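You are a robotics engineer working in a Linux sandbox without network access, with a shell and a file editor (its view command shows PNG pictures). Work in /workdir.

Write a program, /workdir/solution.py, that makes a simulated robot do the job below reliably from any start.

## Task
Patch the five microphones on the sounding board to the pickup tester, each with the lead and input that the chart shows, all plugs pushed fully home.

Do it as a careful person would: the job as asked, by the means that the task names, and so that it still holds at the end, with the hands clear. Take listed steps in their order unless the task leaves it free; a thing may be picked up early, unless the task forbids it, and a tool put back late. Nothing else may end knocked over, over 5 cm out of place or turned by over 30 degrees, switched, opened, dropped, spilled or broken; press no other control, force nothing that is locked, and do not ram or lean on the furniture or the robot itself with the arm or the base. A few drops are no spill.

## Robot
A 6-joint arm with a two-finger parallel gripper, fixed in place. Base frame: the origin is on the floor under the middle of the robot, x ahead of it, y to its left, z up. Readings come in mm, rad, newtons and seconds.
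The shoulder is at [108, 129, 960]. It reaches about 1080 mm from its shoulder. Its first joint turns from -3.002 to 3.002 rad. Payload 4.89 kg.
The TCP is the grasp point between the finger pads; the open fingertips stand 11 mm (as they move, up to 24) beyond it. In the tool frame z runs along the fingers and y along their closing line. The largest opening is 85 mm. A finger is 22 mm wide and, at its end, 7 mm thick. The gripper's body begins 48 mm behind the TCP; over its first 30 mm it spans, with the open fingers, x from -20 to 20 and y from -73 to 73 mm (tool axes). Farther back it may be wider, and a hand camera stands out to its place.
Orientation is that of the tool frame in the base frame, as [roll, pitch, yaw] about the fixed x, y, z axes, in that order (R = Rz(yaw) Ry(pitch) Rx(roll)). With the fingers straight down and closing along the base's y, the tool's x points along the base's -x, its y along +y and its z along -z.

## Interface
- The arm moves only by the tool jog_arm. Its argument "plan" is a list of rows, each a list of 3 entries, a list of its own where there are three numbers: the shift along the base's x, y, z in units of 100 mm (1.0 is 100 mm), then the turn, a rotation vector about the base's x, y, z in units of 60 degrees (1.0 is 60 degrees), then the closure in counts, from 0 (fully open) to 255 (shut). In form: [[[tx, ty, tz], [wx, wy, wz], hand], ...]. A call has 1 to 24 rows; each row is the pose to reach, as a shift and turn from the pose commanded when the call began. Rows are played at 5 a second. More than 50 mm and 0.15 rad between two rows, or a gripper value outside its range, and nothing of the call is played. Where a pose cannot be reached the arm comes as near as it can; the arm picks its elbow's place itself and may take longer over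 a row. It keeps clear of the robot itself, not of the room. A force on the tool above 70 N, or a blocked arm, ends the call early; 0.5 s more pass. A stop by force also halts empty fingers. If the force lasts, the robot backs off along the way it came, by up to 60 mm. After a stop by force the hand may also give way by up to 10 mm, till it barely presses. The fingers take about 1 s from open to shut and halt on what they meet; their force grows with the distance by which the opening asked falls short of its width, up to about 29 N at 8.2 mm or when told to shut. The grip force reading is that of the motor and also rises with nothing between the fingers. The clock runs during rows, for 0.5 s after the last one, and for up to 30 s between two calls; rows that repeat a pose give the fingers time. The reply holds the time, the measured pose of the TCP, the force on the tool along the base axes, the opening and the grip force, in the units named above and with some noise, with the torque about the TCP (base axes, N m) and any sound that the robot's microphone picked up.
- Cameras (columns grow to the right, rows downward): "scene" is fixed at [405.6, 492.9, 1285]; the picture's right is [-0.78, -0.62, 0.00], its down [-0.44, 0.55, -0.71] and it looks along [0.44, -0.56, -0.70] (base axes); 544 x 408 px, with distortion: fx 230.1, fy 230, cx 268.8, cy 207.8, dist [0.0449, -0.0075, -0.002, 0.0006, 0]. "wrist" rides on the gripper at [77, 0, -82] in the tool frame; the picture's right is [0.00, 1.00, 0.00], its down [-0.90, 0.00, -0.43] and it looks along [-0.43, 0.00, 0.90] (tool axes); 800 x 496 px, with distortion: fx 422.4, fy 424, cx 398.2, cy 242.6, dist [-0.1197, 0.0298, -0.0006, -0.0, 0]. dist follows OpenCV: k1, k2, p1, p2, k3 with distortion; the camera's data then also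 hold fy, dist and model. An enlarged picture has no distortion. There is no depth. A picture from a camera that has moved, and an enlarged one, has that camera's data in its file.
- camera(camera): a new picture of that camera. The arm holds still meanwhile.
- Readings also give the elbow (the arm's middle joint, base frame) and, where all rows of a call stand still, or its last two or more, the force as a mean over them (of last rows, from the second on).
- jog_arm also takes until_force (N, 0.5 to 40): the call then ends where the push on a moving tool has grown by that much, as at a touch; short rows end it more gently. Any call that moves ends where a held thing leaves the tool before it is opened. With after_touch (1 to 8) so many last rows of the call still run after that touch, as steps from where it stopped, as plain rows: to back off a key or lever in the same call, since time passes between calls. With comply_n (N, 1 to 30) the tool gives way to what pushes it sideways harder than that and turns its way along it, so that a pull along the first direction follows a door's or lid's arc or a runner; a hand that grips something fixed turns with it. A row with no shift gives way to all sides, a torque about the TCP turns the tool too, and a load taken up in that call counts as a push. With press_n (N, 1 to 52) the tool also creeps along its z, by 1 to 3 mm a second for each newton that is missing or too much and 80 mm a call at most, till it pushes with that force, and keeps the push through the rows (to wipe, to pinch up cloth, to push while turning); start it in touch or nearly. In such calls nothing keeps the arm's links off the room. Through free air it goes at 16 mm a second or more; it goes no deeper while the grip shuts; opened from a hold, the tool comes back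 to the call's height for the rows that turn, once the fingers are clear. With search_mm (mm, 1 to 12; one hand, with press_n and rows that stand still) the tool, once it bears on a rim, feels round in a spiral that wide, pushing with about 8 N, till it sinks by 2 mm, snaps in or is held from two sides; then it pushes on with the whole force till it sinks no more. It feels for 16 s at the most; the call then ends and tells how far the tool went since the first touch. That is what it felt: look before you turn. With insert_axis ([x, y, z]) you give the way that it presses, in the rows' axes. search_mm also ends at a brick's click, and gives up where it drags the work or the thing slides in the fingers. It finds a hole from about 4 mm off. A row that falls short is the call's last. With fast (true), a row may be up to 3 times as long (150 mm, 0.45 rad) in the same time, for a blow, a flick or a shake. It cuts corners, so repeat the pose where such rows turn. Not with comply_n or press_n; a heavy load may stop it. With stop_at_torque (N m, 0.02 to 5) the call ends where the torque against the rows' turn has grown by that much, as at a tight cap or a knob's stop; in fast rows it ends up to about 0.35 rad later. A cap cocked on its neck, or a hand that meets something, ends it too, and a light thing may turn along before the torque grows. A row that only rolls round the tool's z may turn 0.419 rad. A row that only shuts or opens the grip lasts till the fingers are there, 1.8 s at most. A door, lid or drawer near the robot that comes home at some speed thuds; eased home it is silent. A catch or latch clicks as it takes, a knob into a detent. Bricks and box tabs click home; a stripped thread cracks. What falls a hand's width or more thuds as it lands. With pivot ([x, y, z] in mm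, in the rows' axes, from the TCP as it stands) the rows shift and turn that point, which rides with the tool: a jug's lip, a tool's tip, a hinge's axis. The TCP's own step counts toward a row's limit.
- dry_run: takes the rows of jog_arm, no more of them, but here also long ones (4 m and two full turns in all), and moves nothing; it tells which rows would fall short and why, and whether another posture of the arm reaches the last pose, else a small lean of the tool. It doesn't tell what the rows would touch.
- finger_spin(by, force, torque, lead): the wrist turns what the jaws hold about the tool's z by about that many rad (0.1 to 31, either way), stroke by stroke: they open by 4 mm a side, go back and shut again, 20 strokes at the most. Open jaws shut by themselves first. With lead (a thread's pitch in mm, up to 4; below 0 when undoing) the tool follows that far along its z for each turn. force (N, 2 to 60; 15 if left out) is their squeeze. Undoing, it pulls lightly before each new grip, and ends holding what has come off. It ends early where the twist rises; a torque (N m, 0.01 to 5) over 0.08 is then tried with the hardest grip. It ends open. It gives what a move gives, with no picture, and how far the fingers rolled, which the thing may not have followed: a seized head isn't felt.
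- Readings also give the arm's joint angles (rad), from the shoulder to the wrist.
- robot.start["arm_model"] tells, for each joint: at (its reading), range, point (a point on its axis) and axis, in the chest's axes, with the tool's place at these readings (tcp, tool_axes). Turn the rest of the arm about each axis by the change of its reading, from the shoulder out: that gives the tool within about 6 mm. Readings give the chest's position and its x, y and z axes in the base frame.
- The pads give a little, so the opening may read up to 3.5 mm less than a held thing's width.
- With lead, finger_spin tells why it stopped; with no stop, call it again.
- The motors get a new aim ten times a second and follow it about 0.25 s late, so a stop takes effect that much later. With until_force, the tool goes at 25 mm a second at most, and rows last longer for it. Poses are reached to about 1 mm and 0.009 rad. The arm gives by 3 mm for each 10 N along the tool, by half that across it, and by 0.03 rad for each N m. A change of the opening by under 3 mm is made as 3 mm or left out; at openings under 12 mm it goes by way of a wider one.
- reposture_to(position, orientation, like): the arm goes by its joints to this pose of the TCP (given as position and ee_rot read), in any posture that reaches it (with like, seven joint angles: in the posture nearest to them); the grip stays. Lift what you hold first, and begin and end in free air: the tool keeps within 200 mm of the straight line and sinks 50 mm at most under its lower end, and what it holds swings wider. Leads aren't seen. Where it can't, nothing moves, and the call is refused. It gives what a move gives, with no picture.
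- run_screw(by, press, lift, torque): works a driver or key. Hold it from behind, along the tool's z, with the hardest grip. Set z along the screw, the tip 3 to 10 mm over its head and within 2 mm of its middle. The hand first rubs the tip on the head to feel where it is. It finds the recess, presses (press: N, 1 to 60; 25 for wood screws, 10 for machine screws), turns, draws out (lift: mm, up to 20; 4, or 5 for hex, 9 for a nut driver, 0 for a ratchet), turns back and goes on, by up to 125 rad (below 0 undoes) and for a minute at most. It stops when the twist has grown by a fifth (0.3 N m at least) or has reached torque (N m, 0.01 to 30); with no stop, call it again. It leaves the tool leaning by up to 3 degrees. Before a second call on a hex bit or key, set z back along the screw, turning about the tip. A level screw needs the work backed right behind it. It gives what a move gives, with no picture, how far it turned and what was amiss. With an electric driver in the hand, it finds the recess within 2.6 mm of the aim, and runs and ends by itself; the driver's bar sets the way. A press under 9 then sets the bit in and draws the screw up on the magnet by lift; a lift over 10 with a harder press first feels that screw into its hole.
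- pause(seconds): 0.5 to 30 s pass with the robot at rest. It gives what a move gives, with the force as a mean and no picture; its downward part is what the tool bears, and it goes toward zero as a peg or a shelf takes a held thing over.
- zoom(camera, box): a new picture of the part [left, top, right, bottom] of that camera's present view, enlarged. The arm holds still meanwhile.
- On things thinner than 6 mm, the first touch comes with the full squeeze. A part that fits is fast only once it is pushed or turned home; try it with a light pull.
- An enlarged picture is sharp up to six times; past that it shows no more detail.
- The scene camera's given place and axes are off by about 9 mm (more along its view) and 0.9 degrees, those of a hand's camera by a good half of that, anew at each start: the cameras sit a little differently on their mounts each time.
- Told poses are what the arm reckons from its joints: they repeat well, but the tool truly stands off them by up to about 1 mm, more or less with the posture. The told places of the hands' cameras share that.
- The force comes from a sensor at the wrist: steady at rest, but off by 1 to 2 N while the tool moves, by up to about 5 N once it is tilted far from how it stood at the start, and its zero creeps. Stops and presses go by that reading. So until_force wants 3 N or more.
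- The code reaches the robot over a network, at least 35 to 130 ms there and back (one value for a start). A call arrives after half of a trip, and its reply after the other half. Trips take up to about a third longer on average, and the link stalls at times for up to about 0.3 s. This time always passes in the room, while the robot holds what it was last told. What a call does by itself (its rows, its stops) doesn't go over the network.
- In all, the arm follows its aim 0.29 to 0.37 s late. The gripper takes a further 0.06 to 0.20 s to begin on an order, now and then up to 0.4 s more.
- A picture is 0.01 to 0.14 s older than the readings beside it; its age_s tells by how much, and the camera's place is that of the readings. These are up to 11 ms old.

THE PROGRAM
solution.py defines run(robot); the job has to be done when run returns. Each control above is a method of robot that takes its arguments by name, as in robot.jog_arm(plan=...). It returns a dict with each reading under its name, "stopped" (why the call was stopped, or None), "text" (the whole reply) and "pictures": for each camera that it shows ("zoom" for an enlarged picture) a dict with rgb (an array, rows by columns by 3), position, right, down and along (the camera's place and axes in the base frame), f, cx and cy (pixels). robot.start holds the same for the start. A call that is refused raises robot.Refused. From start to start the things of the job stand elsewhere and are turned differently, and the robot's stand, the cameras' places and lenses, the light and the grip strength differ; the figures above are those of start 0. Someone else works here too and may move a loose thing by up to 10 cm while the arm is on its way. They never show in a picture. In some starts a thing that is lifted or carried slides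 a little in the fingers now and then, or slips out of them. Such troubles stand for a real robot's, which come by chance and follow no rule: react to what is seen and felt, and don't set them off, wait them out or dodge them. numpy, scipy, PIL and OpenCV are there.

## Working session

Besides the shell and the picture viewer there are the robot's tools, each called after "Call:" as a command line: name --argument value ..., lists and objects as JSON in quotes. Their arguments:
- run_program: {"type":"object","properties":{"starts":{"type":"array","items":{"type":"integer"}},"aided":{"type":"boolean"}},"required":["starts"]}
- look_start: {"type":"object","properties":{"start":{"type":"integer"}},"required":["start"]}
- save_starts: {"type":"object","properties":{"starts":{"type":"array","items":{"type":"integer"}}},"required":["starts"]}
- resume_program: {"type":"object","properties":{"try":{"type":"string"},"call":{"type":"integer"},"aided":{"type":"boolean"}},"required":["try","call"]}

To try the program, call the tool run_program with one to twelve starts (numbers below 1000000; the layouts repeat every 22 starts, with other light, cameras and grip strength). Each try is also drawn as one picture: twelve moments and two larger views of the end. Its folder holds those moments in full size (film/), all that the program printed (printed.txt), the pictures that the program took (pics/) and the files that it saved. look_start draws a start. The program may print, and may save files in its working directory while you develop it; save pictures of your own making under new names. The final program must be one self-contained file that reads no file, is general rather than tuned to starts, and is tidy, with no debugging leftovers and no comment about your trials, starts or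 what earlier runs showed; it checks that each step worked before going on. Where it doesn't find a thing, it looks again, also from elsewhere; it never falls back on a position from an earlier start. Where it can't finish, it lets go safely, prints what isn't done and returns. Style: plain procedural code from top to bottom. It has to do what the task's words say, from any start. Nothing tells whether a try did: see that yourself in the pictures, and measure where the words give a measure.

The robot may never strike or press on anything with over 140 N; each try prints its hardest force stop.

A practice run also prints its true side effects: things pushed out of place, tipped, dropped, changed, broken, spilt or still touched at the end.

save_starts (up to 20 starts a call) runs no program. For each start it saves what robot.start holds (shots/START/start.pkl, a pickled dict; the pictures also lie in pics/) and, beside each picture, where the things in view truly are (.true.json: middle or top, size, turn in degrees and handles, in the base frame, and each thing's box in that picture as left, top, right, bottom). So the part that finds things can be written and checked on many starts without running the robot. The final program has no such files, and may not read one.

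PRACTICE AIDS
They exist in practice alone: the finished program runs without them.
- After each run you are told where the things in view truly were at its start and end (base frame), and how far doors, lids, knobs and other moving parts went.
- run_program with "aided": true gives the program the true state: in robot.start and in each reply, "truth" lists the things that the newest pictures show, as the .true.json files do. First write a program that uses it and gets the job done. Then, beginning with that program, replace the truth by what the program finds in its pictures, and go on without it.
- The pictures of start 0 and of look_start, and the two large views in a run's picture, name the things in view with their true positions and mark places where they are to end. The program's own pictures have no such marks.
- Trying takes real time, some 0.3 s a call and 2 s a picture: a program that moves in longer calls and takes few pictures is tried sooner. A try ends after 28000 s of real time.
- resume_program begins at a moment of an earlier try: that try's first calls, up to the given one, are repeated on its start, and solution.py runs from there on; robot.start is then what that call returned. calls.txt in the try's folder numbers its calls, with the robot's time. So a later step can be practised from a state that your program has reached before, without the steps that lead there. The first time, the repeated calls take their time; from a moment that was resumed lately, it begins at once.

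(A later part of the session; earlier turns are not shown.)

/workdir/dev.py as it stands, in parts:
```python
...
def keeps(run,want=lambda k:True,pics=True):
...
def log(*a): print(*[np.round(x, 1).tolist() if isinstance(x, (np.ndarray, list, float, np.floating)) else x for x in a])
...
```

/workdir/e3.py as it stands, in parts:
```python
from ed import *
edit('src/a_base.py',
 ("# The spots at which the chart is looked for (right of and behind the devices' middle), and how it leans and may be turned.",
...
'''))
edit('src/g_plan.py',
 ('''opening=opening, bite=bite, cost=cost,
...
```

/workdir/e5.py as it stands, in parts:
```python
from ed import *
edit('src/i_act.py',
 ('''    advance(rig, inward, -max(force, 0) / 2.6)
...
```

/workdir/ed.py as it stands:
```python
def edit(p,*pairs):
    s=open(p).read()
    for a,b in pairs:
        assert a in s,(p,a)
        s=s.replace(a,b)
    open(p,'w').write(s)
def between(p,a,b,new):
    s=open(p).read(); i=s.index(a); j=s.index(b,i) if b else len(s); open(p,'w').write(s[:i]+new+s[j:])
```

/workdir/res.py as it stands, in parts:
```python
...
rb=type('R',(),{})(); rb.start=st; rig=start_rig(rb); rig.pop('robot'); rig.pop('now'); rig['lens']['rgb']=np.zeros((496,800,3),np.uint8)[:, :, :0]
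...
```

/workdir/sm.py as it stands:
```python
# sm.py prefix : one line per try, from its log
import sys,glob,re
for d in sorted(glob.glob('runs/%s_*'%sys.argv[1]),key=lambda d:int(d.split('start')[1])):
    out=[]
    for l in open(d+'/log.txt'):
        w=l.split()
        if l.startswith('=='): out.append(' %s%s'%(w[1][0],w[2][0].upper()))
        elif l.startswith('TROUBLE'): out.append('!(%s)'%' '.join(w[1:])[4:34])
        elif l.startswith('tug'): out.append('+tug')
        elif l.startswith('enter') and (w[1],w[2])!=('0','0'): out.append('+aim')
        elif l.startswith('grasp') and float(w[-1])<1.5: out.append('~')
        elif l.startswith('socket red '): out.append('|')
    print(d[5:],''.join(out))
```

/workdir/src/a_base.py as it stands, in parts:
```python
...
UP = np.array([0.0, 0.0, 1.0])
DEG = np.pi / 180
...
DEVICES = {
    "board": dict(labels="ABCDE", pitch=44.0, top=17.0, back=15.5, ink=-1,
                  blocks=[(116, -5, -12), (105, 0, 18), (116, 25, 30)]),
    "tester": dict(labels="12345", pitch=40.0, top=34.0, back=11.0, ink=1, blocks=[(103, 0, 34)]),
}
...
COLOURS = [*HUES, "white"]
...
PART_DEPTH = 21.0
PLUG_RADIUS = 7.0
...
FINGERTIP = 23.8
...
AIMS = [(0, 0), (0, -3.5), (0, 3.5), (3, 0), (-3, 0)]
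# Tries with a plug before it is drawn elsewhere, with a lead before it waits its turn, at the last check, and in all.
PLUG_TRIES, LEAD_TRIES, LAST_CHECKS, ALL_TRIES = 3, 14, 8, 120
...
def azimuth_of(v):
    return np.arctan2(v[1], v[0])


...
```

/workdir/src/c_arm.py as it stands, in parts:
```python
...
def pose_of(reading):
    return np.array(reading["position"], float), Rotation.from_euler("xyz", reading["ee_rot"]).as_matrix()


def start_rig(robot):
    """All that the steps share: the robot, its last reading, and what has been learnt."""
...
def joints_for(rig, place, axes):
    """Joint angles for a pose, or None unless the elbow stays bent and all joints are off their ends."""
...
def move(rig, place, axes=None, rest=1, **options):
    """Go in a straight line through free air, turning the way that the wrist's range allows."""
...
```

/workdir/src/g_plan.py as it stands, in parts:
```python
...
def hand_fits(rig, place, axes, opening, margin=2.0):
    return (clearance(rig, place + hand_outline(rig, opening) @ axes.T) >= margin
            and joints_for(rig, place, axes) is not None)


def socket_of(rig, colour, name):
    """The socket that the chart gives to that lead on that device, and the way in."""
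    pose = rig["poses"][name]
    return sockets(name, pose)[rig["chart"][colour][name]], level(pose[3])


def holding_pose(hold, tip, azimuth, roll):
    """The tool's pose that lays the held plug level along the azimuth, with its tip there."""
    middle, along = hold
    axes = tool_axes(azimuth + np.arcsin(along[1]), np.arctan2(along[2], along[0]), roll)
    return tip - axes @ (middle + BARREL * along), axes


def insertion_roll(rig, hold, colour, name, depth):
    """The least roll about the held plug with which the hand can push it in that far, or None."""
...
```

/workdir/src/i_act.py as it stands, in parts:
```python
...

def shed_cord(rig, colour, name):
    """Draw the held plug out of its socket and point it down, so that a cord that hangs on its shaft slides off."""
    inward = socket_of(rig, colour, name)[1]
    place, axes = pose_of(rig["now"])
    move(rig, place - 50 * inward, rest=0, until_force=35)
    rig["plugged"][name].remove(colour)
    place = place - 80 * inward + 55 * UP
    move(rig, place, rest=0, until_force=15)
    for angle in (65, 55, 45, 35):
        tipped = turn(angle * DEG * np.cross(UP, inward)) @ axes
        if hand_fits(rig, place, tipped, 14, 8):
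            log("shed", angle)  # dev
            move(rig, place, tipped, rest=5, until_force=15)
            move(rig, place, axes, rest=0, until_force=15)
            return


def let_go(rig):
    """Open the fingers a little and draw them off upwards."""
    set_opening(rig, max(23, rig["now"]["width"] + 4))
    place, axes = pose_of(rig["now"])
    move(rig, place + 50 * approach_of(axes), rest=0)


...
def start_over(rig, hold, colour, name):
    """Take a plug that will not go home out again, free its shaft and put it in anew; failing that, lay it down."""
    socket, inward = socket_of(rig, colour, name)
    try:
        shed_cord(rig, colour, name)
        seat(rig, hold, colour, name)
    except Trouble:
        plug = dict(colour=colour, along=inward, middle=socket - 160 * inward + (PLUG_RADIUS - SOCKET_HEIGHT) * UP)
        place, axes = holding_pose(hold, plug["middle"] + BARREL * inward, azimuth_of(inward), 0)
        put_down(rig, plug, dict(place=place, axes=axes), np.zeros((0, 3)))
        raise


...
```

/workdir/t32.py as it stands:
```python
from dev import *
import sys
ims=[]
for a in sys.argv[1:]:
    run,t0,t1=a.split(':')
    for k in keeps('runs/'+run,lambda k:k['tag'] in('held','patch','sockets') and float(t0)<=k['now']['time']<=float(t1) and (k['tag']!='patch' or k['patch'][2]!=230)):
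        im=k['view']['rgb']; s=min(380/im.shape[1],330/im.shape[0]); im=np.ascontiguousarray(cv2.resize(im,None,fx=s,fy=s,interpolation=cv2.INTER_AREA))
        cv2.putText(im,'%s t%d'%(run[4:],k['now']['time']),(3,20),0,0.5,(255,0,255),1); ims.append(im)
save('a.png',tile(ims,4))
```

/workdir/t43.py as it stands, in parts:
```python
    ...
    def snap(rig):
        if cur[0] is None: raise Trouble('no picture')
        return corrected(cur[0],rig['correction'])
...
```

Call:
run_program --starts '[227,300,301,302,303,304,305,306,307,308,309,310]'

```text
start 227: the program ran to its end; ended at 608 s after 289 calls; force stops 0; side effects: none; picture: runs/035_start227/film.png
truly, at the start (base frame, mm): red patch lead middle [608.0, 280.0, 743.0]; red jack plug middle [438.0, 115.0, 747.0], turned -50.0 degrees; red jack plug middle [779.0, 443.0, 747.0], turned -50.0 degrees; white patch lead middle [662.0, 215.0, 743.0]; white jack plug middle [494.0, 62.0, 747.0], turned -33.0 degrees; white jack plug middle [833.0, 372.0, 747.0], turned -39.0 degrees; green patch lead middle [541.0, 388.0, 743.0]; green jack plug middle [367.0, 227.0, 747.0], turned -52.0 degrees; green jack plug middle [716.0, 547.0, 747.0], turned -51.0 degrees; yellow patch lead middle [721.0, 294.0, 744.0]; yellow jack plug middle [582.0, 106.0, 747.0], turned 152.0 degrees; yellow jack plug middle [886.0, 462.0, 747.0], turned -40.0 degrees; blue patch lead middle [583.0, 313.0, 743.0]; blue jack plug middle [420.0, 142.0, 747.0], turned -48.0 degrees; blue jack plug middle [747.0, 483.0, 747.0], turned -47.0 degrees; patch chart middle [292.0, 543.0, 873.0], turned 50.0 degrees
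truly, at the end (base frame, mm): red patch lead middle [541.0, 275.0, 770.0]; red jack plug middle [364.0, 233.0, 786.0], turned 45.0 degrees; red jack plug middle [589.0, 458.0, 786.0], turned 45.0 degrees; white patch lead middle [560.0, 263.0, 766.0]; white jack plug middle [395.0, 264.0, 786.0], turned 64.0 degrees; white jack plug middle [560.0, 430.0, 786.0], turned 46.0 degrees; green patch lead middle [603.0, 366.0, 768.0]; green jack plug middle [426.0, 295.0, 786.0], turned -135.0 degrees; green jack plug middle [673.0, 543.0, 786.0], turned -135.0 degrees; yellow patch lead middle [621.0, 321.0, 765.0]; yellow jack plug middle [457.0, 326.0, 786.0], turned 45.0 degrees; yellow jack plug middle [617.0, 486.0, 786.0], turned 45.0 degrees; blue patch lead middle [650.0, 352.0, 761.0]; blue jack plug middle [488.0, 357.0, 786.0], turned 45.0 degrees; blue jack plug middle [645.0, 514.0, 786.0], turned 42.0 degrees; piezo ring middle [820.0, 644.0, 747.0], turned 45.0 degrees
sockets seen in 6 pictures, misfit 0.08 mm
green lead is in the tester
green lead is in the board
blue lead is in the tester
blue lead is in the board
red lead is in the board
red lead is in the tester
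yellow lead is in the board
yellow lead is in the tester
white lead is in the board
white lead is in the tester
all five microphones are patched

start 300: the program ran to its end; ended at 582 s after 291 calls; force stops 0; side effects: none; picture: runs/035_start300/film.png
truly, at the start (base frame, mm): red patch lead middle [654.0, 466.0, 743.0]; red jack plug middle [489.0, 296.0, 747.0], turned -49.0 degrees; red jack plug middle [820.0, 634.0, 747.0], turned -48.0 degrees; white patch lead middle [659.0, 352.0, 743.0]; white jack plug middle [500.0, 177.0, 747.0], turned -47.0 degrees; white jack plug middle [820.0, 525.0, 747.0], turned -46.0 degrees; green patch lead middle [613.0, 537.0, 744.0]; green jack plug middle [451.0, 365.0, 747.0], turned -44.0 degrees; green jack plug middle [767.0, 717.0, 747.0], turned 137.0 degrees; yellow patch lead middle [673.0, 433.0, 743.0]; yellow jack plug middle [508.0, 263.0, 747.0], turned -48.0 degrees; yellow jack plug middle [839.0, 602.0, 747.0], turned -48.0 degrees; blue patch lead middle [605.0, 541.0, 743.0]; blue jack plug middle [430.0, 394.0, 747.0], turned -36.0 degrees; blue jack plug middle [793.0, 681.0, 747.0], turned -49.0 degrees
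truly, at the end (base frame, mm): red patch lead middle [543.0, 424.0, 761.0]; red jack plug middle [364.0, 374.0, 786.0], turned 110.0 degrees; red jack plug middle [589.0, 599.0, 786.0], turned 45.0 degrees; white patch lead middle [561.0, 405.0, 765.0]; white jack plug middle [395.0, 405.0, 786.0], turned 50.0 degrees; white jack plug middle [560.0, 571.0, 786.0], turned 47.0 degrees; green patch lead middle [606.0, 507.0, 770.0]; green jack plug middle [426.0, 437.0, 786.0], turned -135.0 degrees; green jack plug middle [673.0, 684.0, 786.0], turned 44.0 degrees; yellow patch lead middle [621.0, 464.0, 763.0]; yellow jack plug middle [457.0, 468.0, 786.0], turned -139.0 degrees; yellow jack plug middle [617.0, 628.0, 786.0], turned 45.0 degrees; blue patch lead middle [616.0, 488.0, 767.0]; blue jack plug middle [488.0, 499.0, 786.0], turned -138.0 degrees; blue jack plug middle [645.0, 656.0, 786.0], turned 44.0 degrees; patch chart middle [431.0, 750.0, 873.0], turned 43.0 degrees
sockets seen in 7 pictures, misfit 0.09 mm
green lead is in the board
green lead is in the tester
blue lead is in the board
blue lead is in the tester
red lead is in the board
red lead is in the tester
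yellow lead is in the board
yellow lead is in the tester
white lead is in the board
white lead is in the tester
all five microphones are patched

start 301: the program ran to its end; ended at 665 s after 311 calls; force stops 0; side effects: none; picture: runs/035_start301/film.png
truly, at the start (base frame, mm): red patch lead middle [584.0, 470.0, 743.0]; red jack plug middle [417.0, 302.0, 747.0], turned -49.0 degrees; red jack plug middle [752.0, 636.0, 747.0], turned -49.0 degrees; white patch lead middle [656.0, 407.0, 743.0]; white jack plug middle [489.0, 239.0, 747.0], turned -49.0 degrees; white jack plug middle [824.0, 573.0, 747.0], turned -49.0 degrees; green patch lead middle [545.0, 533.0, 743.0]; green jack plug middle [379.0, 364.0, 747.0], turned -49.0 degrees; yellow patch lead middle [623.0, 453.0, 743.0]; yellow jack plug middle [461.0, 280.0, 747.0], turned -47.0 degrees; yellow jack plug middle [785.0, 625.0, 747.0], turned -47.0 degrees; blue patch lead middle [558.0, 496.0, 743.0]; blue jack plug middle [391.0, 328.0, 747.0], turned -49.0 degrees; blue jack plug middle [726.0, 662.0, 747.0], turned -49.0 degrees
truly, at the end (base frame, mm): red patch lead middle [506.0, 456.0, 764.0]; red jack plug middle [328.0, 410.0, 786.0], turned 73.0 degrees; red jack plug middle [553.0, 635.0, 786.0], turned 45.0 degrees; white patch lead middle [525.0, 441.0, 763.0]; white jack plug middle [360.0, 441.0, 786.0], turned -141.0 degrees; white jack plug middle [525.0, 606.0, 786.0], turned 48.0 degrees; green patch lead middle [570.0, 541.0, 769.0]; green jack plug middle [391.0, 472.0, 786.0], turned 46.0 degrees; green jack plug middle [638.0, 720.0, 786.0], turned -131.0 degrees; yellow patch lead middle [586.0, 500.0, 764.0]; yellow jack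 plug middle [422.0, 503.0, 786.0], turned 45.0 degrees; yellow jack plug middle [582.0, 663.0, 786.0], turned -160.0 degrees; blue patch lead middle [567.0, 581.0, 771.0]; blue jack plug middle [453.0, 534.0, 786.0], turned 44.0 degrees; blue jack plug middle [610.0, 691.0, 786.0], turned 40.0 degrees; piezo ring middle [784.0, 821.0, 747.0], turned 45.0 degrees
sockets seen in 7 pictures, misfit 0.13 mm
green lead is in the tester
green lead is in the board
blue lead is in the tester
blue lead is in the board
red lead is in the board
red lead is in the tester
yellow lead is in the tester
yellow lead is in the board
white lead is in the board
white lead is in the tester
all five microphones are patched

start 302: the program ran to its end; ended at 660 s after 333 calls; force stops 0; side effects: none; picture: runs/035_start302/film.png
truly, at the start (base frame, mm): red patch lead middle [619.0, 364.0, 743.0]; red jack plug middle [453.0, 196.0, 747.0], turned -49.0 degrees; red jack plug middle [787.0, 530.0, 747.0], turned -49.0 degrees; white patch lead middle [693.0, 313.0, 743.0]; white jack plug middle [532.0, 140.0, 747.0], turned -47.0 degrees; white jack plug middle [856.0, 484.0, 747.0], turned -47.0 degrees; green patch lead middle [572.0, 436.0, 743.0]; green jack plug middle [410.0, 267.0, 747.0], turned 126.0 degrees; green jack plug middle [729.0, 609.0, 747.0], turned -49.0 degrees; yellow patch lead middle [637.0, 323.0, 743.0]; yellow jack plug middle [478.0, 149.0, 747.0], turned -47.0 degrees; yellow jack plug middle [799.0, 496.0, 747.0], turned -46.0 degrees; blue patch lead middle [605.0, 442.0, 745.0]; blue jack plug middle [403.0, 323.0, 747.0], turned -53.0 degrees; blue jack plug middle [764.0, 604.0, 747.0], turned 153.0 degrees
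truly, at the end (base frame, mm): red patch lead middle [545.0, 353.0, 764.0]; red jack plug middle [364.0, 304.0, 786.0], turned 149.0 degrees; red jack plug middle [589.0, 529.0, 786.0], turned 45.0 degrees; white patch lead middle [561.0, 335.0, 764.0]; white jack plug middle [395.0, 335.0, 786.0], turned 56.0 degrees; white jack plug middle [560.0, 500.0, 786.0], turned 46.0 degrees; green patch lead middle [603.0, 434.0, 767.0]; green jack plug middle [426.0, 366.0, 786.0], turned 76.0 degrees; green jack plug middle [673.0, 614.0, 786.0], turned 45.0 degrees; yellow patch lead middle [621.0, 394.0, 762.0]; yellow jack plug middle [457.0, 397.0, 786.0], turned -116.0 degrees; yellow jack plug middle [617.0, 557.0, 786.0], turned 42.0 degrees; blue patch lead middle [616.0, 419.0, 765.0]; blue jack plug middle [488.0, 428.0, 786.0], turned -135.0 degrees; blue jack plug middle [645.0, 585.0, 786.0], turned -135.0 degrees; piezo ring middle [819.0, 715.0, 747.0], turned 45.0 degrees
sockets seen in 7 pictures, misfit 0.11 mm
blue lead is in the tester
trying again: the plug does not show where it was
trying again: the plug does not show where it was
trying again: the plug does not show where it was
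blue lead is in the board
green lead is in the board
the green plug stands 12.1 mm out of the tester
green lead is in the tester
red lead is in the board
red lead is in the tester
yellow lead is in the tester
yellow lead is in the board
white lead is in the board
white lead is in the tester
all five microphones are patched

start 303: the program ran to its end; ended at 856 s after 409 calls; force stops 0; side effects: none; picture: runs/035_start303/film.png
truly, at the start (base frame, mm): red patch lead middle [616.0, 366.0, 743.0]; red jack plug middle [451.0, 197.0, 747.0], turned -49.0 degrees; red jack plug middle [783.0, 533.0, 747.0], turned -48.0 degrees; white patch lead middle [730.0, 353.0, 743.0]; white jack plug middle [564.0, 186.0, 747.0], turned -49.0 degrees; white jack plug middle [898.0, 520.0, 747.0], turned -49.0 degrees; green patch lead middle [541.0, 449.0, 743.0]; green jack plug middle [379.0, 277.0, 747.0], turned -48.0 degrees; green jack plug middle [705.0, 619.0, 747.0], turned -47.0 degrees; yellow patch lead middle [649.0, 296.0, 743.0]; yellow jack plug middle [491.0, 120.0, 747.0], turned -46.0 degrees; yellow jack plug middle [808.0, 471.0, 747.0], turned -46.0 degrees; blue patch lead middle [593.0, 390.0, 743.0]; blue jack plug middle [427.0, 222.0, 747.0], turned -49.0 degrees; blue jack plug middle [761.0, 556.0, 747.0], turned -49.0 degrees
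truly, at the end (base frame, mm): red patch lead middle [545.0, 360.0, 762.0]; red jack plug middle [364.0, 304.0, 786.0], turned 72.0 degrees; red jack plug middle [589.0, 529.0, 786.0], turned 44.0 degrees; white patch lead middle [560.0, 334.0, 763.0]; white jack plug middle [395.0, 335.0, 786.0], turned 52.0 degrees; white jack plug middle [560.0, 500.0, 786.0], turned 45.0 degrees; green patch lead middle [598.0, 442.0, 759.0]; green jack plug middle [426.0, 366.0, 786.0], turned -136.0 degrees; green jack plug middle [673.0, 613.0, 786.0], turned -135.0 degrees; yellow patch lead middle [609.0, 395.0, 764.0]; yellow jack plug middle [457.0, 397.0, 786.0], turned 45.0 degrees; yellow jack plug middle [617.0, 557.0, 786.0], turned 33.0 degrees; blue patch lead middle [619.0, 417.0, 765.0]; blue jack plug middle [488.0, 428.0, 786.0], turned 45.0 degrees; blue jack plug middle [645.0, 585.0, 786.0], turned 42.0 degrees; piezo ring middle [819.0, 715.0, 747.0], turned 45.0 degrees
sockets seen in 7 pictures, misfit 0.12 mm
green lead is in the board
green lead is in the tester
blue lead is in the tester
blue lead is in the board
red lead is in the board
red lead is in the tester
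yellow lead is in the tester
trying again: the plug does not show where it was
trying again: the plug does not show where it was
trying again: the plug does not show where it was
trying again: the fingers did not get the cord
trying again: the plug does not show where it was
trying again: the plug does not show where it was
trying again: the plug does not show where it was
trying again: the fingers did not get the cord
trying again: the plug does not show where it was
trying again: the plug does not show where it was
trying again: the plug does not show where it was
yellow lead is in the board
white lead is in the board
white lead is in the tester
all five microphones are patched

start 304: the program ran to its end; ended at 607 s after 292 calls; force stops 0; side effects: none; picture: runs/035_start304/film.png
truly, at the start (base frame, mm): red patch lead middle [580.0, 324.0, 743.0]; red jack plug middle [418.0, 151.0, 747.0], turned -47.0 degrees; red jack plug middle [743.0, 495.0, 747.0], turned -47.0 degrees; white patch lead middle [705.0, 318.0, 743.0]; white jack plug middle [538.0, 153.0, 747.0], turned -52.0 degrees; white jack plug middle [862.0, 491.0, 747.0], turned -48.0 degrees; green patch lead middle [522.0, 379.0, 743.0]; green jack plug middle [348.0, 218.0, 747.0], turned -52.0 degrees; green jack plug middle [697.0, 537.0, 747.0], turned -51.0 degrees; yellow patch lead middle [627.0, 259.0, 744.0]; yellow jack plug middle [451.0, 100.0, 747.0], turned 128.0 degrees; yellow jack plug middle [814.0, 403.0, 747.0], turned -50.0 degrees; blue patch lead middle [486.0, 398.0, 743.0]; blue jack plug middle [311.0, 239.0, 747.0], turned -52.0 degrees; blue jack plug middle [662.0, 557.0, 747.0], turned -51.0 degrees
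truly, at the end (base frame, mm): red patch lead middle [509.0, 321.0, 763.0]; red jack plug middle [328.0, 268.0, 786.0], turned 169.0 degrees; red jack plug middle [553.0, 493.0, 786.0], turned 45.0 degrees; white patch lead middle [525.0, 298.0, 765.0]; white jack plug middle [360.0, 299.0, 786.0], turned 46.0 degrees; white jack plug middle [525.0, 465.0, 786.0], turned 45.0 degrees; green patch lead middle [570.0, 400.0, 769.0]; green jack plug middle [391.0, 330.0, 786.0], turned 45.0 degrees; green jack plug middle [638.0, 578.0, 786.0], turned 29.0 degrees; yellow patch lead middle [563.0, 349.0, 764.0]; yellow jack plug middle [422.0, 362.0, 786.0], turned 45.0 degrees; yellow jack plug middle [582.0, 521.0, 786.0], turned 45.0 degrees; blue patch lead middle [582.0, 381.0, 766.0]; blue jack plug middle [453.0, 393.0, 786.0], turned -136.0 degrees; blue jack plug middle [610.0, 550.0, 786.0], turned -135.0 degrees; piezo ring middle [784.0, 680.0, 747.0], turned 45.0 degrees
sockets seen in 6 pictures, misfit 0.13 mm
blue lead is in the tester
blue lead is in the board
green lead is in the tester
green lead is in the board
yellow lead is in the tester
yellow lead is in the board
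white lead is in the board
white lead is in the tester
red lead is in the board
red lead is in the tester
all five microphones are patched

start 305: the program ran to its end; ended at 634 s after 313 calls; force stops 0; side effects: none; picture: runs/035_start305/film.png
truly, at the start (base frame, mm): red patch lead middle [670.0, 410.0, 743.0]; red jack plug middle [503.0, 243.0, 747.0], turned -49.0 degrees; red jack plug middle [838.0, 576.0, 747.0], turned -49.0 degrees; white patch lead middle [688.0, 328.0, 743.0]; white jack plug middle [521.0, 161.0, 747.0], turned -50.0 degrees; white jack plug middle [857.0, 493.0, 747.0], turned -49.0 degrees; green patch lead middle [592.0, 469.0, 743.0]; green jack plug middle [417.0, 310.0, 747.0], turned -52.0 degrees; green jack plug middle [769.0, 627.0, 747.0], turned -52.0 degrees; yellow patch lead middle [698.0, 387.0, 743.0]; yellow jack plug middle [528.0, 222.0, 747.0], turned -50.0 degrees; yellow jack plug middle [869.0, 550.0, 747.0], turned -50.0 degrees; blue patch lead middle [613.0, 422.0, 743.0]; blue jack plug middle [439.0, 262.0, 747.0], turned -52.0 degrees; blue jack plug middle [787.0, 581.0, 747.0], turned -51.0 degrees; patch chart middle [345.0, 602.0, 873.0], turned 56.0 degrees
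truly, at the end (base frame, mm): red patch lead middle [578.0, 389.0, 761.0]; red jack plug middle [399.0, 339.0, 786.0], turned 47.0 degrees; red jack plug middle [624.0, 564.0, 786.0], turned 45.0 degrees; white patch lead middle [596.0, 370.0, 764.0]; white jack plug middle [430.0, 370.0, 786.0], turned 49.0 degrees; white jack plug middle [596.0, 536.0, 786.0], turned 46.0 degrees; green patch lead middle [638.0, 474.0, 762.0]; green jack plug middle [461.0, 401.0, 786.0], turned 46.0 degrees; green jack plug middle [709.0, 649.0, 786.0], turned -134.0 degrees; yellow patch lead middle [655.0, 428.0, 763.0]; yellow jack plug middle [493.0, 432.0, 786.0], turned 52.0 degrees; yellow jack plug middle [652.0, 592.0, 786.0], turned 46.0 degrees; blue patch lead middle [651.0, 453.0, 766.0]; blue jack plug middle [524.0, 463.0, 786.0], turned 46.0 degrees; blue jack plug middle [681.0, 620.0, 786.0], turned 38.0 degrees; piezo ring middle [855.0, 750.0, 747.0], turned 45.0 degrees
sockets seen in 7 pictures, misfit 0.14 mm
green lead is in the tester
green lead is in the board
blue lead is in the tester
blue lead is in the board
red lead is in the board
red lead is in the tester
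yellow lead is in the board
yellow lead is in the tester
white lead is in the board
white lead is in the tester
all five microphones are patched

start 306: the program ran to its end; ended at 645 s after 306 calls; force stops 0; side effects: none; picture: runs/035_start306/film.png
truly, at the start (base frame, mm): red patch lead middle [612.0, 423.0, 743.0]; red jack plug middle [449.0, 252.0, 747.0], turned -48.0 degrees; red jack plug middle [777.0, 593.0, 747.0], turned -48.0 degrees; white patch lead middle [664.0, 362.0, 743.0]; white jack plug middle [489.0, 202.0, 747.0], turned -52.0 degrees; white jack plug middle [839.0, 520.0, 747.0], turned -51.0 degrees; green patch lead middle [581.0, 518.0, 743.0]; green jack plug middle [409.0, 356.0, 747.0], turned -51.0 degrees; yellow patch lead middle [638.0, 399.0, 743.0]; yellow jack plug middle [472.0, 231.0, 747.0], turned -49.0 degrees; yellow jack plug middle [806.0, 566.0, 747.0], turned -48.0 degrees; blue patch lead middle [591.0, 462.0, 743.0]; blue jack plug middle [423.0, 295.0, 747.0], turned -49.0 degrees; blue jack plug middle [760.0, 628.0, 747.0], turned -49.0 degrees
truly, at the end (base frame, mm): red patch lead middle [543.0, 424.0, 763.0]; red jack plug middle [364.0, 375.0, 786.0], turned -141.0 degrees; red jack plug middle [589.0, 599.0, 786.0], turned 45.0 degrees; white patch lead middle [560.0, 405.0, 764.0]; white jack plug middle [395.0, 406.0, 786.0], turned -142.0 degrees; white jack plug middle [560.0, 571.0, 786.0], turned 45.0 degrees; green patch lead middle [605.0, 506.0, 770.0]; green jack plug middle [426.0, 437.0, 786.0], turned 47.0 degrees; green jack plug middle [673.0, 684.0, 786.0], turned -133.0 degrees; yellow patch lead middle [621.0, 465.0, 763.0]; yellow jack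 plug middle [457.0, 468.0, 786.0], turned 46.0 degrees; yellow jack plug middle [617.0, 628.0, 786.0], turned -79.0 degrees; blue patch lead middle [616.0, 488.0, 766.0]; blue jack plug middle [488.0, 499.0, 786.0], turned 45.0 degrees; blue jack plug middle [645.0, 656.0, 786.0], turned 35.0 degrees; piezo ring middle [819.0, 786.0, 747.0], turned 45.0 degrees
sockets seen in 7 pictures, misfit 0.12 mm
green lead is in the tester
green lead is in the board
blue lead is in the tester
blue lead is in the board
red lead is in the board
red lead is in the tester
yellow lead is in the tester
yellow lead is in the board
white lead is in the board
white lead is in the tester
all five microphones are patched

start 307: the program ran to its end; ended at 650 s after 314 calls; force stops 0; side effects: none; picture: runs/035_start307/film.png
truly, at the start (base frame, mm): red patch lead middle [674.0, 341.0, 743.0]; red jack plug middle [507.0, 174.0, 747.0], turned -49.0 degrees; red jack plug middle [842.0, 507.0, 747.0], turned -49.0 degrees; white patch lead middle [806.0, 366.0, 743.0]; white jack plug middle [647.0, 192.0, 747.0], turned -39.0 degrees; white jack plug middle [979.0, 526.0, 747.0], turned -51.0 degrees; green patch lead middle [601.0, 439.0, 743.0]; green jack plug middle [435.0, 270.0, 747.0], turned -49.0 degrees; yellow patch lead middle [724.0, 315.0, 743.0]; yellow jack plug middle [566.0, 139.0, 747.0], turned -46.0 degrees; yellow jack plug middle [883.0, 490.0, 747.0], turned -46.0 degrees; blue patch lead middle [670.0, 397.0, 743.0]; blue jack plug middle [502.0, 230.0, 747.0], turned -50.0 degrees
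truly, at the end (base frame, mm): red patch lead middle [615.0, 353.0, 764.0]; red jack plug middle [435.0, 304.0, 786.0], turned 46.0 degrees; red jack plug middle [659.0, 529.0, 786.0], turned 45.0 degrees; white patch lead middle [632.0, 335.0, 765.0]; white jack plug middle [466.0, 335.0, 786.0], turned -137.0 degrees; white jack plug middle [631.0, 501.0, 786.0], turned 45.0 degrees; green patch lead middle [674.0, 436.0, 770.0]; green jack plug middle [497.0, 366.0, 786.0], turned -135.0 degrees; green jack plug middle [744.0, 614.0, 786.0], turned -135.0 degrees; yellow patch lead middle [692.0, 394.0, 763.0]; yellow jack plug middle [528.0, 397.0, 786.0], turned 45.0 degrees; yellow jack plug middle [688.0, 557.0, 786.0], turned 41.0 degrees; blue patch lead middle [687.0, 417.0, 769.0]; blue jack plug middle [559.0, 428.0, 786.0], turned 45.0 degrees; blue jack plug middle [716.0, 585.0, 786.0], turned 39.0 degrees; piezo ring middle [890.0, 715.0, 747.0], turned 45.0 degrees
sockets seen in 7 pictures, misfit 0.12 mm
green lead is in the board
green lead is in the tester
blue lead is in the tester
blue lead is in the board
red lead is in the board
red lead is in the tester
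yellow lead is in the tester
yellow lead is in the board
white lead is in the board
white lead is in the tester
all five microphones are patched

start 308: the program ran to its end; ended at 678 s after 319 calls; force stops 0; side effects: none; picture: runs/035_start308/film.png
truly, at the start (base frame, mm): red patch lead middle [667.0, 339.0, 743.0]; red jack plug middle [500.0, 171.0, 747.0], turned -49.0 degrees; red jack plug middle [835.0, 505.0, 747.0], turned -49.0 degrees; white patch lead middle [699.0, 254.0, 743.0]; white jack plug middle [539.0, 80.0, 747.0], turned -47.0 degrees; white jack plug middle [860.0, 427.0, 747.0], turned -47.0 degrees; green patch lead middle [562.0, 383.0, 743.0]; green jack plug middle [388.0, 222.0, 747.0], turned -52.0 degrees; green jack plug middle [736.0, 542.0, 747.0], turned -51.0 degrees; yellow patch lead middle [745.0, 358.0, 743.0]; yellow jack plug middle [585.0, 183.0, 747.0], turned -47.0 degrees; yellow jack plug middle [905.0, 532.0, 747.0], turned -46.0 degrees; blue patch lead middle [633.0, 357.0, 743.0]; blue jack plug middle [462.0, 194.0, 747.0], turned -51.0 degrees; blue jack plug middle [805.0, 519.0, 747.0], turned -50.0 degrees; patch chart middle [387.0, 581.0, 873.0], turned 64.0 degrees
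truly, at the end (base frame, mm): red patch lead middle [579.0, 321.0, 761.0]; red jack plug middle [399.0, 268.0, 786.0], turned 49.0 degrees; red jack plug middle [624.0, 493.0, 786.0], turned -133.0 degrees; white patch lead middle [596.0, 300.0, 764.0]; white jack plug middle [430.0, 299.0, 786.0], turned 148.0 degrees; white jack plug middle [596.0, 465.0, 786.0], turned 47.0 degrees; green patch lead middle [640.0, 401.0, 766.0]; green jack plug middle [461.0, 331.0, 786.0], turned 46.0 degrees; green jack plug middle [709.0, 578.0, 786.0], turned -133.0 degrees; yellow patch lead middle [655.0, 358.0, 762.0]; yellow jack plug middle [493.0, 362.0, 786.0], turned -138.0 degrees; yellow jack plug middle [652.0, 522.0, 786.0], turned 48.0 degrees; blue patch lead middle [652.0, 382.0, 763.0]; blue jack plug middle [524.0, 393.0, 786.0], turned 45.0 degrees; blue jack plug middle [681.0, 550.0, 786.0], turned 42.0 degrees; piezo ring middle [855.0, 680.0, 747.0], turned 45.0 degrees
sockets seen in 7 pictures, misfit 0.12 mm
green lead is in the tester
green lead is in the board
blue lead is in the tester
blue lead is in the board
red lead is in the board
the red plug stands 12.1 mm out of the tester
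red lead is in the tester
yellow lead is in the board
yellow lead is in the tester
white lead is in the board
white lead is in the tester
all five microphones are patched

start 309: the program ran to its end; ended at 1417 s after 656 calls; force stops 0; side effects: none; picture: runs/035_start309/film.png
truly, at the start (base frame, mm): red patch lead middle [699.0, 366.0, 743.0]; red jack plug middle [532.0, 199.0, 747.0], turned -49.0 degrees; red jack plug middle [867.0, 533.0, 747.0], turned -49.0 degrees; white patch lead middle [736.0, 277.0, 743.0]; white jack plug middle [571.0, 107.0, 747.0], turned -49.0 degrees; white jack plug middle [902.0, 445.0, 747.0], turned -48.0 degrees; green patch lead middle [597.0, 412.0, 743.0]; green jack plug middle [428.0, 247.0, 747.0], turned -50.0 degrees; green jack plug middle [767.0, 576.0, 747.0], turned -50.0 degrees; yellow patch lead middle [704.0, 315.0, 743.0]; yellow jack plug middle [531.0, 154.0, 747.0], turned -51.0 degrees; yellow jack plug middle [878.0, 475.0, 747.0], turned -51.0 degrees; blue patch lead middle [667.0, 398.0, 743.0]; blue jack plug middle [504.0, 226.0, 747.0], turned -48.0 degrees; blue jack plug middle [831.0, 568.0, 747.0], turned -48.0 degrees; patch chart middle [372.0, 630.0, 873.0], turned 51.0 degrees
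truly, at the end (base frame, mm): red patch lead middle [612.0, 349.0, 764.0]; red jack plug middle [435.0, 304.0, 786.0], turned -147.0 degrees; red jack plug middle [659.0, 529.0, 786.0], turned 44.0 degrees; white patch lead middle [630.0, 332.0, 762.0]; white jack plug middle [466.0, 335.0, 786.0], turned 57.0 degrees; white jack plug middle [634.0, 498.0, 786.0], turned 45.0 degrees; green patch lead middle [672.0, 440.0, 761.0]; green jack plug middle [497.0, 366.0, 786.0], turned 73.0 degrees; green jack plug middle [744.0, 613.0, 786.0], turned -134.0 degrees; yellow patch lead middle [692.0, 394.0, 763.0]; yellow jack plug middle [528.0, 397.0, 786.0], turned 46.0 degrees; yellow jack plug middle [688.0, 557.0, 786.0], turned 44.0 degrees; blue patch lead middle [684.0, 484.0, 781.0]; blue jack plug middle [559.0, 428.0, 786.0], turned 46.0 degrees; blue jack plug middle [716.0, 585.0, 786.0], turned 30.0 degrees; patch chart middle [372.0, 630.0, 873.0], turned 51.0 degrees
sockets seen in 7 pictures, misfit 0.09 mm
green lead is in the tester
green lead is in the board
blue lead is in the tester
blue lead is in the board
red lead is in the board
trying again: the plug does not show where it was
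trying again: the plug does not show where it was
trying again: the plug does not show where it was
red lead is in the tester
yellow lead is in the tester
yellow lead is in the board
white lead is in the board
the white plug stands 3.7 mm out of the tester
white lead is in the tester
the white plug stands 4.0 mm out of the tester
the white plug stands 3.4 mm out of the tester
the white plug stands 3.6 mm out of the tester
the white plug stands 3.2 mm out of the tester
the white plug stands 3.3 mm out of the tester
the white plug stands 3.3 mm out of the tester
the white plug stands 3.4 mm out of the tester
the white plug stands 3.6 mm out of the tester
not done: not all plugs were seen to be home

start 310: the program ran to its end; ended at 867 s after 421 calls; force stops 0; side effects: none; picture: runs/035_start310/film.png
truly, at the start (base frame, mm): red patch lead middle [639.0, 379.0, 743.0]; red jack plug middle [475.0, 209.0, 747.0], turned -48.0 degrees; red jack plug middle [804.0, 548.0, 747.0], turned -48.0 degrees; white patch lead middle [725.0, 344.0, 743.0]; white jack plug middle [560.0, 174.0, 747.0], turned -49.0 degrees; white jack plug middle [891.0, 513.0, 747.0], turned -48.0 degrees; green patch lead middle [638.0, 502.0, 743.0]; green jack plug middle [479.0, 329.0, 747.0], turned -44.0 degrees; yellow patch lead middle [686.0, 366.0, 743.0]; yellow jack plug middle [529.0, 189.0, 747.0], turned -46.0 degrees; yellow jack plug middle [845.0, 542.0, 747.0], turned -46.0 degrees; blue patch lead middle [638.0, 531.0, 744.0]; blue jack plug middle [462.0, 384.0, 747.0], turned -36.0 degrees
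truly, at the end (base frame, mm): red patch lead middle [582.0, 389.0, 765.0]; red jack plug middle [399.0, 339.0, 786.0], turned 47.0 degrees; red jack plug middle [624.0, 564.0, 786.0], turned 45.0 degrees; white patch lead middle [596.0, 371.0, 763.0]; white jack plug middle [430.0, 370.0, 786.0], turned -143.0 degrees; white jack plug middle [596.0, 536.0, 786.0], turned 47.0 degrees; green patch lead middle [639.0, 471.0, 768.0]; green jack plug middle [462.0, 401.0, 786.0], turned 69.0 degrees; green jack plug middle [709.0, 649.0, 786.0], turned 45.0 degrees; yellow patch lead middle [656.0, 429.0, 762.0]; yellow jack plug middle [493.0, 432.0, 786.0], turned 46.0 degrees; yellow jack plug middle [652.0, 592.0, 786.0], turned -110.0 degrees; blue patch lead middle [662.0, 460.0, 764.0]; blue jack plug middle [524.0, 463.0, 786.0], turned 45.0 degrees; blue jack plug middle [681.0, 620.0, 786.0], turned -94.0 degrees; patch chart middle [455.0, 736.0, 873.0], turned 39.0 degrees
sockets seen in 7 pictures, misfit 0.12 mm
blue lead is in the tester
blue lead is in the board
green lead is in the board
trying again: the fingers did not get the cord
the green plug stands 12.0 mm out of the tester
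green lead is in the tester
red lead is in the board
red lead is in the tester
yellow lead is in the tester
yellow lead is in the board
white lead is in the board
trying again: the plug does not lie straight in the fingers
white lead is in the tester
all five microphones are patched
```

```bash
cd /workdir; python3 sm.py 035; awk '/== white tester/{f=1} f' runs/035_start309/log.txt | grep -v "^hides\|^socket [rygb]\|white board" | head -60 | cut -c1-140; python3 t32.py 035_start309:640:960
```

```text
035_start227  gT~ gB bT bB rB~ rT yB yT wB wT||
035_start300  gB gT bB bT rB rT yB yT wB wT||
035_start301  gT gB bT bB bB+tug bB rB rT yT yB wB wT||
035_start302  bT bB!(plug does not show where it wa) bB!(plug does not show where it wa) bB!(plug does not show where it wa) bB+tug bB gT gB gT~| rB rT yT yB wB wT||
035_start303  gT gB gT bT bB bB+tug bB rB rT yT yB!(plug does not show where it wa) yB!(plug does not show where it wa) yB!(plug does not show where it wa) yB+tug!(fingers did not get the cord) yB!(plug does not show where it wa) yB!(plug does not show where it wa) yB!(plug does not show where it wa) yB+tug!(fingers did not get the cord) yB!(plug does not show where it wa) yB!(plug does not show where it wa) yB!(plug does not show where it wa) yB+tug yB wB wT||
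035_start304  bT bB gT gB yT yB wB wT rB rT||
035_start305  gT gB bT bB bB+tug bB rB rT yB yT wB wT||
035_start306  gT gB bT bB~ rB rT yT yB yB+tug yB wB wT||
035_start307  gT gB gT gT+tug gT bT bB rB rT yT yB wB wT||
035_start308  gT gB bT bB bB+tug bB rB rT| yB yT wB wT||
035_start309  gT gB bT bB bB+tug bB rB rT!(plug does not show where it wa) rT!(plug does not show where it wa) rT!(plug does not show where it wa) rT+tug rT yT yB wB wT|||||||||||||||||
035_start310  bB bT bB|| bB+tug bB|| bB+tug bB gB gT gT+tug!(fingers did not get the cord) gT| rB rT yT yB wB wT!(plug does not lie straight in ) wT||
== white tester 0 681.2
grasp (0, 10, 0, 49) 50.0 3.7
down -0.4 [1.2, 0.5, -0.2]
width 13.9
held [1.7, 1.6, 1.4, 1.5] [4.4, 9.0, 12.9, 13.9] tip [-2.1, -0.0, 0.8] misfit 0.5
enter 0 0 6.4 1.8
  push 16.9 4.1 
  push 24.6 14.7 
  push 26.7 23.3 
  push 26.7 29.4 
  push 27.8 35.5 
  push 29.0 38.9 
socket white tester 3.7 [-6.7, -6.4, -6.3, -6.2] [0.0, 5.4, 14.3, 12.9] 1.0
down -0.2 [-0.1, -0.5, -0.1]
width 13.9
  push 26.3 8.8 
  push 26.6 17.0 
  push 26.6 24.4 
  push 27.1 31.3 
  push 28.8 35.4 
shed 55
held [1.9, 2.0, 1.7, 1.8] [4.3, 9.1, 12.7, 13.7] tip [-1.9, -0.0, -0.1] misfit 0.4
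enter 0 0 6.2 2.5
  push 16.5 4.2 
  push 26.1 11.2 
  push 26.6 19.4 
  push 26.4 26.5 
  push 26.4 35.6 
  push 28.5 39.7 
socket white tester 4.0 [-7.7, -6.2, -6.0, -6.0] [0.0, 5.6, 14.7, 12.2] 1.0
down 0.4 [0.7, -0.4, 0.2]
width 13.9
  push 25.9 11.6 
  push 26.8 19.7 
  push 27.6 24.2 
  push 27.8 33.2 
  push 28.6 36.3 
shed 55
held [1.2, 1.1, 0.7, 0.8] [4.0, 8.2, 13.0, 13.3] tip [-1.4, -0.0, 0.6] misfit 0.5
enter 0 0 5.5 2.5
  push 16.3 4.6 
  push 25.5 10.6 
  push 26.6 19.5 
  push 26.7 26.3 
  push 26.7 33.2 
  push 28.3 37.7 
  push 30.5 40.7 
socket white tester 3.4 [-8.3, -6.7, -6.6, -6.6] [0.1, 5.2, 14.3, 12.0] 1.0
down 0.1 [0.7, -0.2, -0.2]
width 13.6
  push 26.4 9.3 
  push 27.0 16.7 
  push 27.0 24.0 
  push 27.3 28.9 
  push 27.5 34.9 
  push 29.9 37.3 
shed 55
held [2.4, 2.4, 2.0, 2.1] [4.1, 9.5, 12.7, 13.8] tip [-2.6, -0.0, 0.4] misfit 0.5
enter 0 0 6.4 1.5
  push 16.8 4.7 
```

View /workdir/v/a.png

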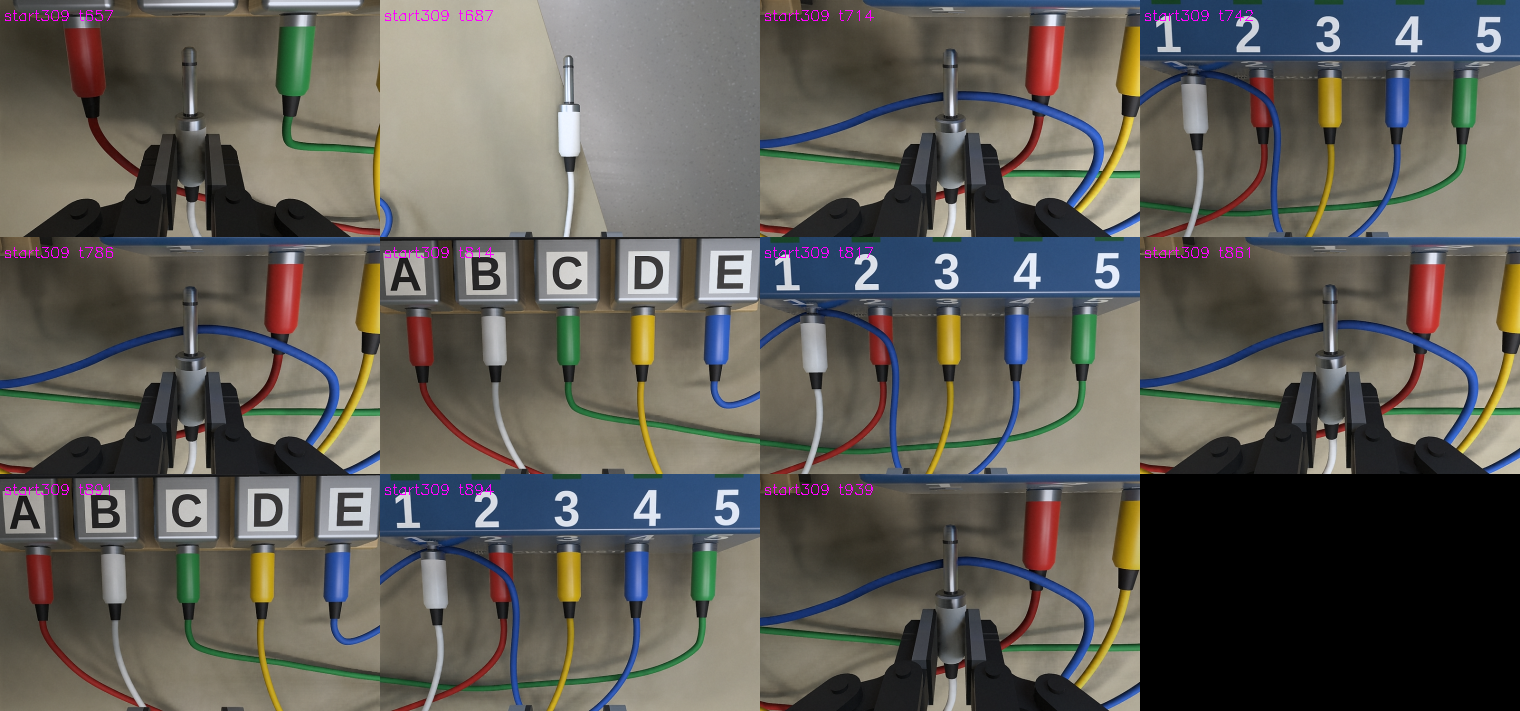

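```bash
cd /workdir && cp -r src src_035 && cat > e6.py <<'EOF'
from ed import *
edit('src/a_base.py',
 ("# Tries with a plug before","""# The way of a plug's tip that clears cords away: before and above the socket, and how far it dips (degrees).
# It first tips off a cord that hangs on the shaft, then rakes back one that passes under it.
SWEEP = [(55, 55, 0), (75, 25, 55), (55, 45, 20), (9, 15, 20), (9, -28, 20), (70, -28, 20), (70, 20, 20)]
# Tries with a plug before"""))
edit('src/g_plan.py',
 ('''def holding_pose(hold, tip, azimuth, roll):
    """The tool's pose that lays the held plug level along the azimuth, with its tip there."""''',
  '''def holding_pose(hold, tip, azimuth, roll, dip=0.0):
    """The tool's pose that lays the held plug along the azimuth, level or dipping, with its tip there."""'''),
 ("np.arctan2(along[2], along[0]), roll)","np.arctan2(along[2], along[0]) - dip, roll)"))
between('src/i_act.py','def shed_cord','def let_go','''def clear_cords(rig, hold, colour, name):
    """Draw the held plug out of its socket and sweep with it, so that no cord is left in the way of its collar."""
    socket, inward = socket_of(rig, colour, name)
    roll = insertion_roll(rig, hold, colour, name, PART_DEPTH) or 0.0
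    move(rig, pose_of(rig["now"])[0] - 50 * inward, rest=0, until_force=35)
    rig["plugged"][name].remove(colour)
    for before, above, dip in SWEEP:
        pose = holding_pose(hold, socket - before * inward + above * UP, azimuth_of(inward), roll, dip * DEG)
        if hand_fits(rig, *pose, 2 * PLUG_RADIUS):
            move(rig, *pose, rest=3, until_force=8)
            log("sweep", before, above, dip, rig["now"]["ft_force"]); snap(rig)  # dev


''')
edit('src/i_act.py',("shed_cord(rig, colour, name)","clear_cords(rig, hold, colour, name)"),
 ("out again, free its shaft and put it in anew","out again, clear its way and put it in anew"))
EOF
python3 e6.py; cat > t45.py <<'EOF'
from dev import *
hold = (np.array([3, 0, FINGERTIP - 4]), np.array([np.cos(10 * DEG), 0, np.sin(10 * DEG)]))
bad=collections.Counter(); n=0
for d in sorted(glob.glob('runs/03[24]_start*')):
    K=keeps(d,lambda k:k['chart'] is not None or k['tag']=='start',False)
    if len(K)<2: continue
    k=K[-1]; rb=type('R',(),{})(); rb.start=K[0]['start']; rig=start_rig(rb); rig.update({x:k[x] for x in('poses','correction','chart')})
    for c in COLOURS:
        for name in DEVICES:
            rig['plugged']={m:[x for x in COLOURS if (x,m)!=(c,name)] for m in DEVICES}; n+=1
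            s,i=socket_of(rig,c,name); roll=insertion_roll(rig,hold,c,name,PART_DEPTH) or 0.0
            for b,a,dip in SWEEP:
                p=holding_pose(hold,s-b*i+a*UP,azimuth_of(i),roll,dip*DEG)
                if not hand_fits(rig,*p,14): bad[name,b,a,dip,'reach' if joints_for(rig,*p) is None else 'room']+=1
print(n,bad)
EOF
python3 t45.py; python3 res.py 035_start309 681 3
```

```text
230 Counter({('tester', 55, 55, 0, 'reach'): 2, ('tester', 75, 25, 55, 'reach'): 1})
['311', '681.2', 's', 'jog_arm']
```

Call:
resume_program --try "035_start309" --call 311

```text
start 309: the program ran to its end; ended at 870 s after 96 calls; force stops 0; side effects: none; picture: runs/036_start309/film.png
truly, at the start (base frame, mm): red patch lead middle [699.0, 366.0, 743.0]; red jack plug middle [532.0, 199.0, 747.0], turned -49.0 degrees; red jack plug middle [867.0, 533.0, 747.0], turned -49.0 degrees; white patch lead middle [736.0, 277.0, 743.0]; white jack plug middle [571.0, 107.0, 747.0], turned -49.0 degrees; white jack plug middle [902.0, 445.0, 747.0], turned -48.0 degrees; green patch lead middle [597.0, 412.0, 743.0]; green jack plug middle [428.0, 247.0, 747.0], turned -50.0 degrees; green jack plug middle [767.0, 576.0, 747.0], turned -50.0 degrees; yellow patch lead middle [704.0, 315.0, 743.0]; yellow jack plug middle [531.0, 154.0, 747.0], turned -51.0 degrees; yellow jack plug middle [878.0, 475.0, 747.0], turned -51.0 degrees; blue patch lead middle [667.0, 398.0, 743.0]; blue jack plug middle [504.0, 226.0, 747.0], turned -48.0 degrees; blue jack plug middle [831.0, 568.0, 747.0], turned -48.0 degrees; patch chart middle [372.0, 630.0, 873.0], turned 51.0 degrees
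truly, at the end (base frame, mm): red patch lead middle [626.0, 335.0, 752.0]; red jack plug middle [435.0, 304.0, 786.0], turned -146.0 degrees; red jack plug middle [710.0, 514.0, 747.0], turned 14.0 degrees; white patch lead middle [631.0, 335.0, 763.0]; white jack plug middle [466.0, 335.0, 786.0], turned 52.0 degrees; white jack plug middle [631.0, 500.0, 786.0], turned 46.0 degrees; green patch lead middle [671.0, 443.0, 758.0]; green jack plug middle [497.0, 366.0, 786.0], turned 67.0 degrees; green jack plug middle [744.0, 613.0, 786.0], turned -134.0 degrees; yellow patch lead middle [693.0, 395.0, 763.0]; yellow jack plug middle [528.0, 397.0, 786.0], turned 46.0 degrees; yellow jack plug middle [688.0, 557.0, 786.0], turned 44.0 degrees; blue patch lead middle [710.0, 480.0, 774.0]; blue jack plug middle [559.0, 428.0, 786.0], turned 46.0 degrees; blue jack plug middle [716.0, 585.0, 786.0], turned 35.0 degrees; piezo ring middle [890.0, 715.0, 747.0], turned 45.0 degrees
the white plug stands 3.6 mm out of the tester
trying again: the arm was stopped: stopped in row 3: the force on the tool changed by as much as was asked; the commanded pose now lies on the row's line, as far along as the tool got
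white lead is in the tester
False [('red', 'tester')]
```

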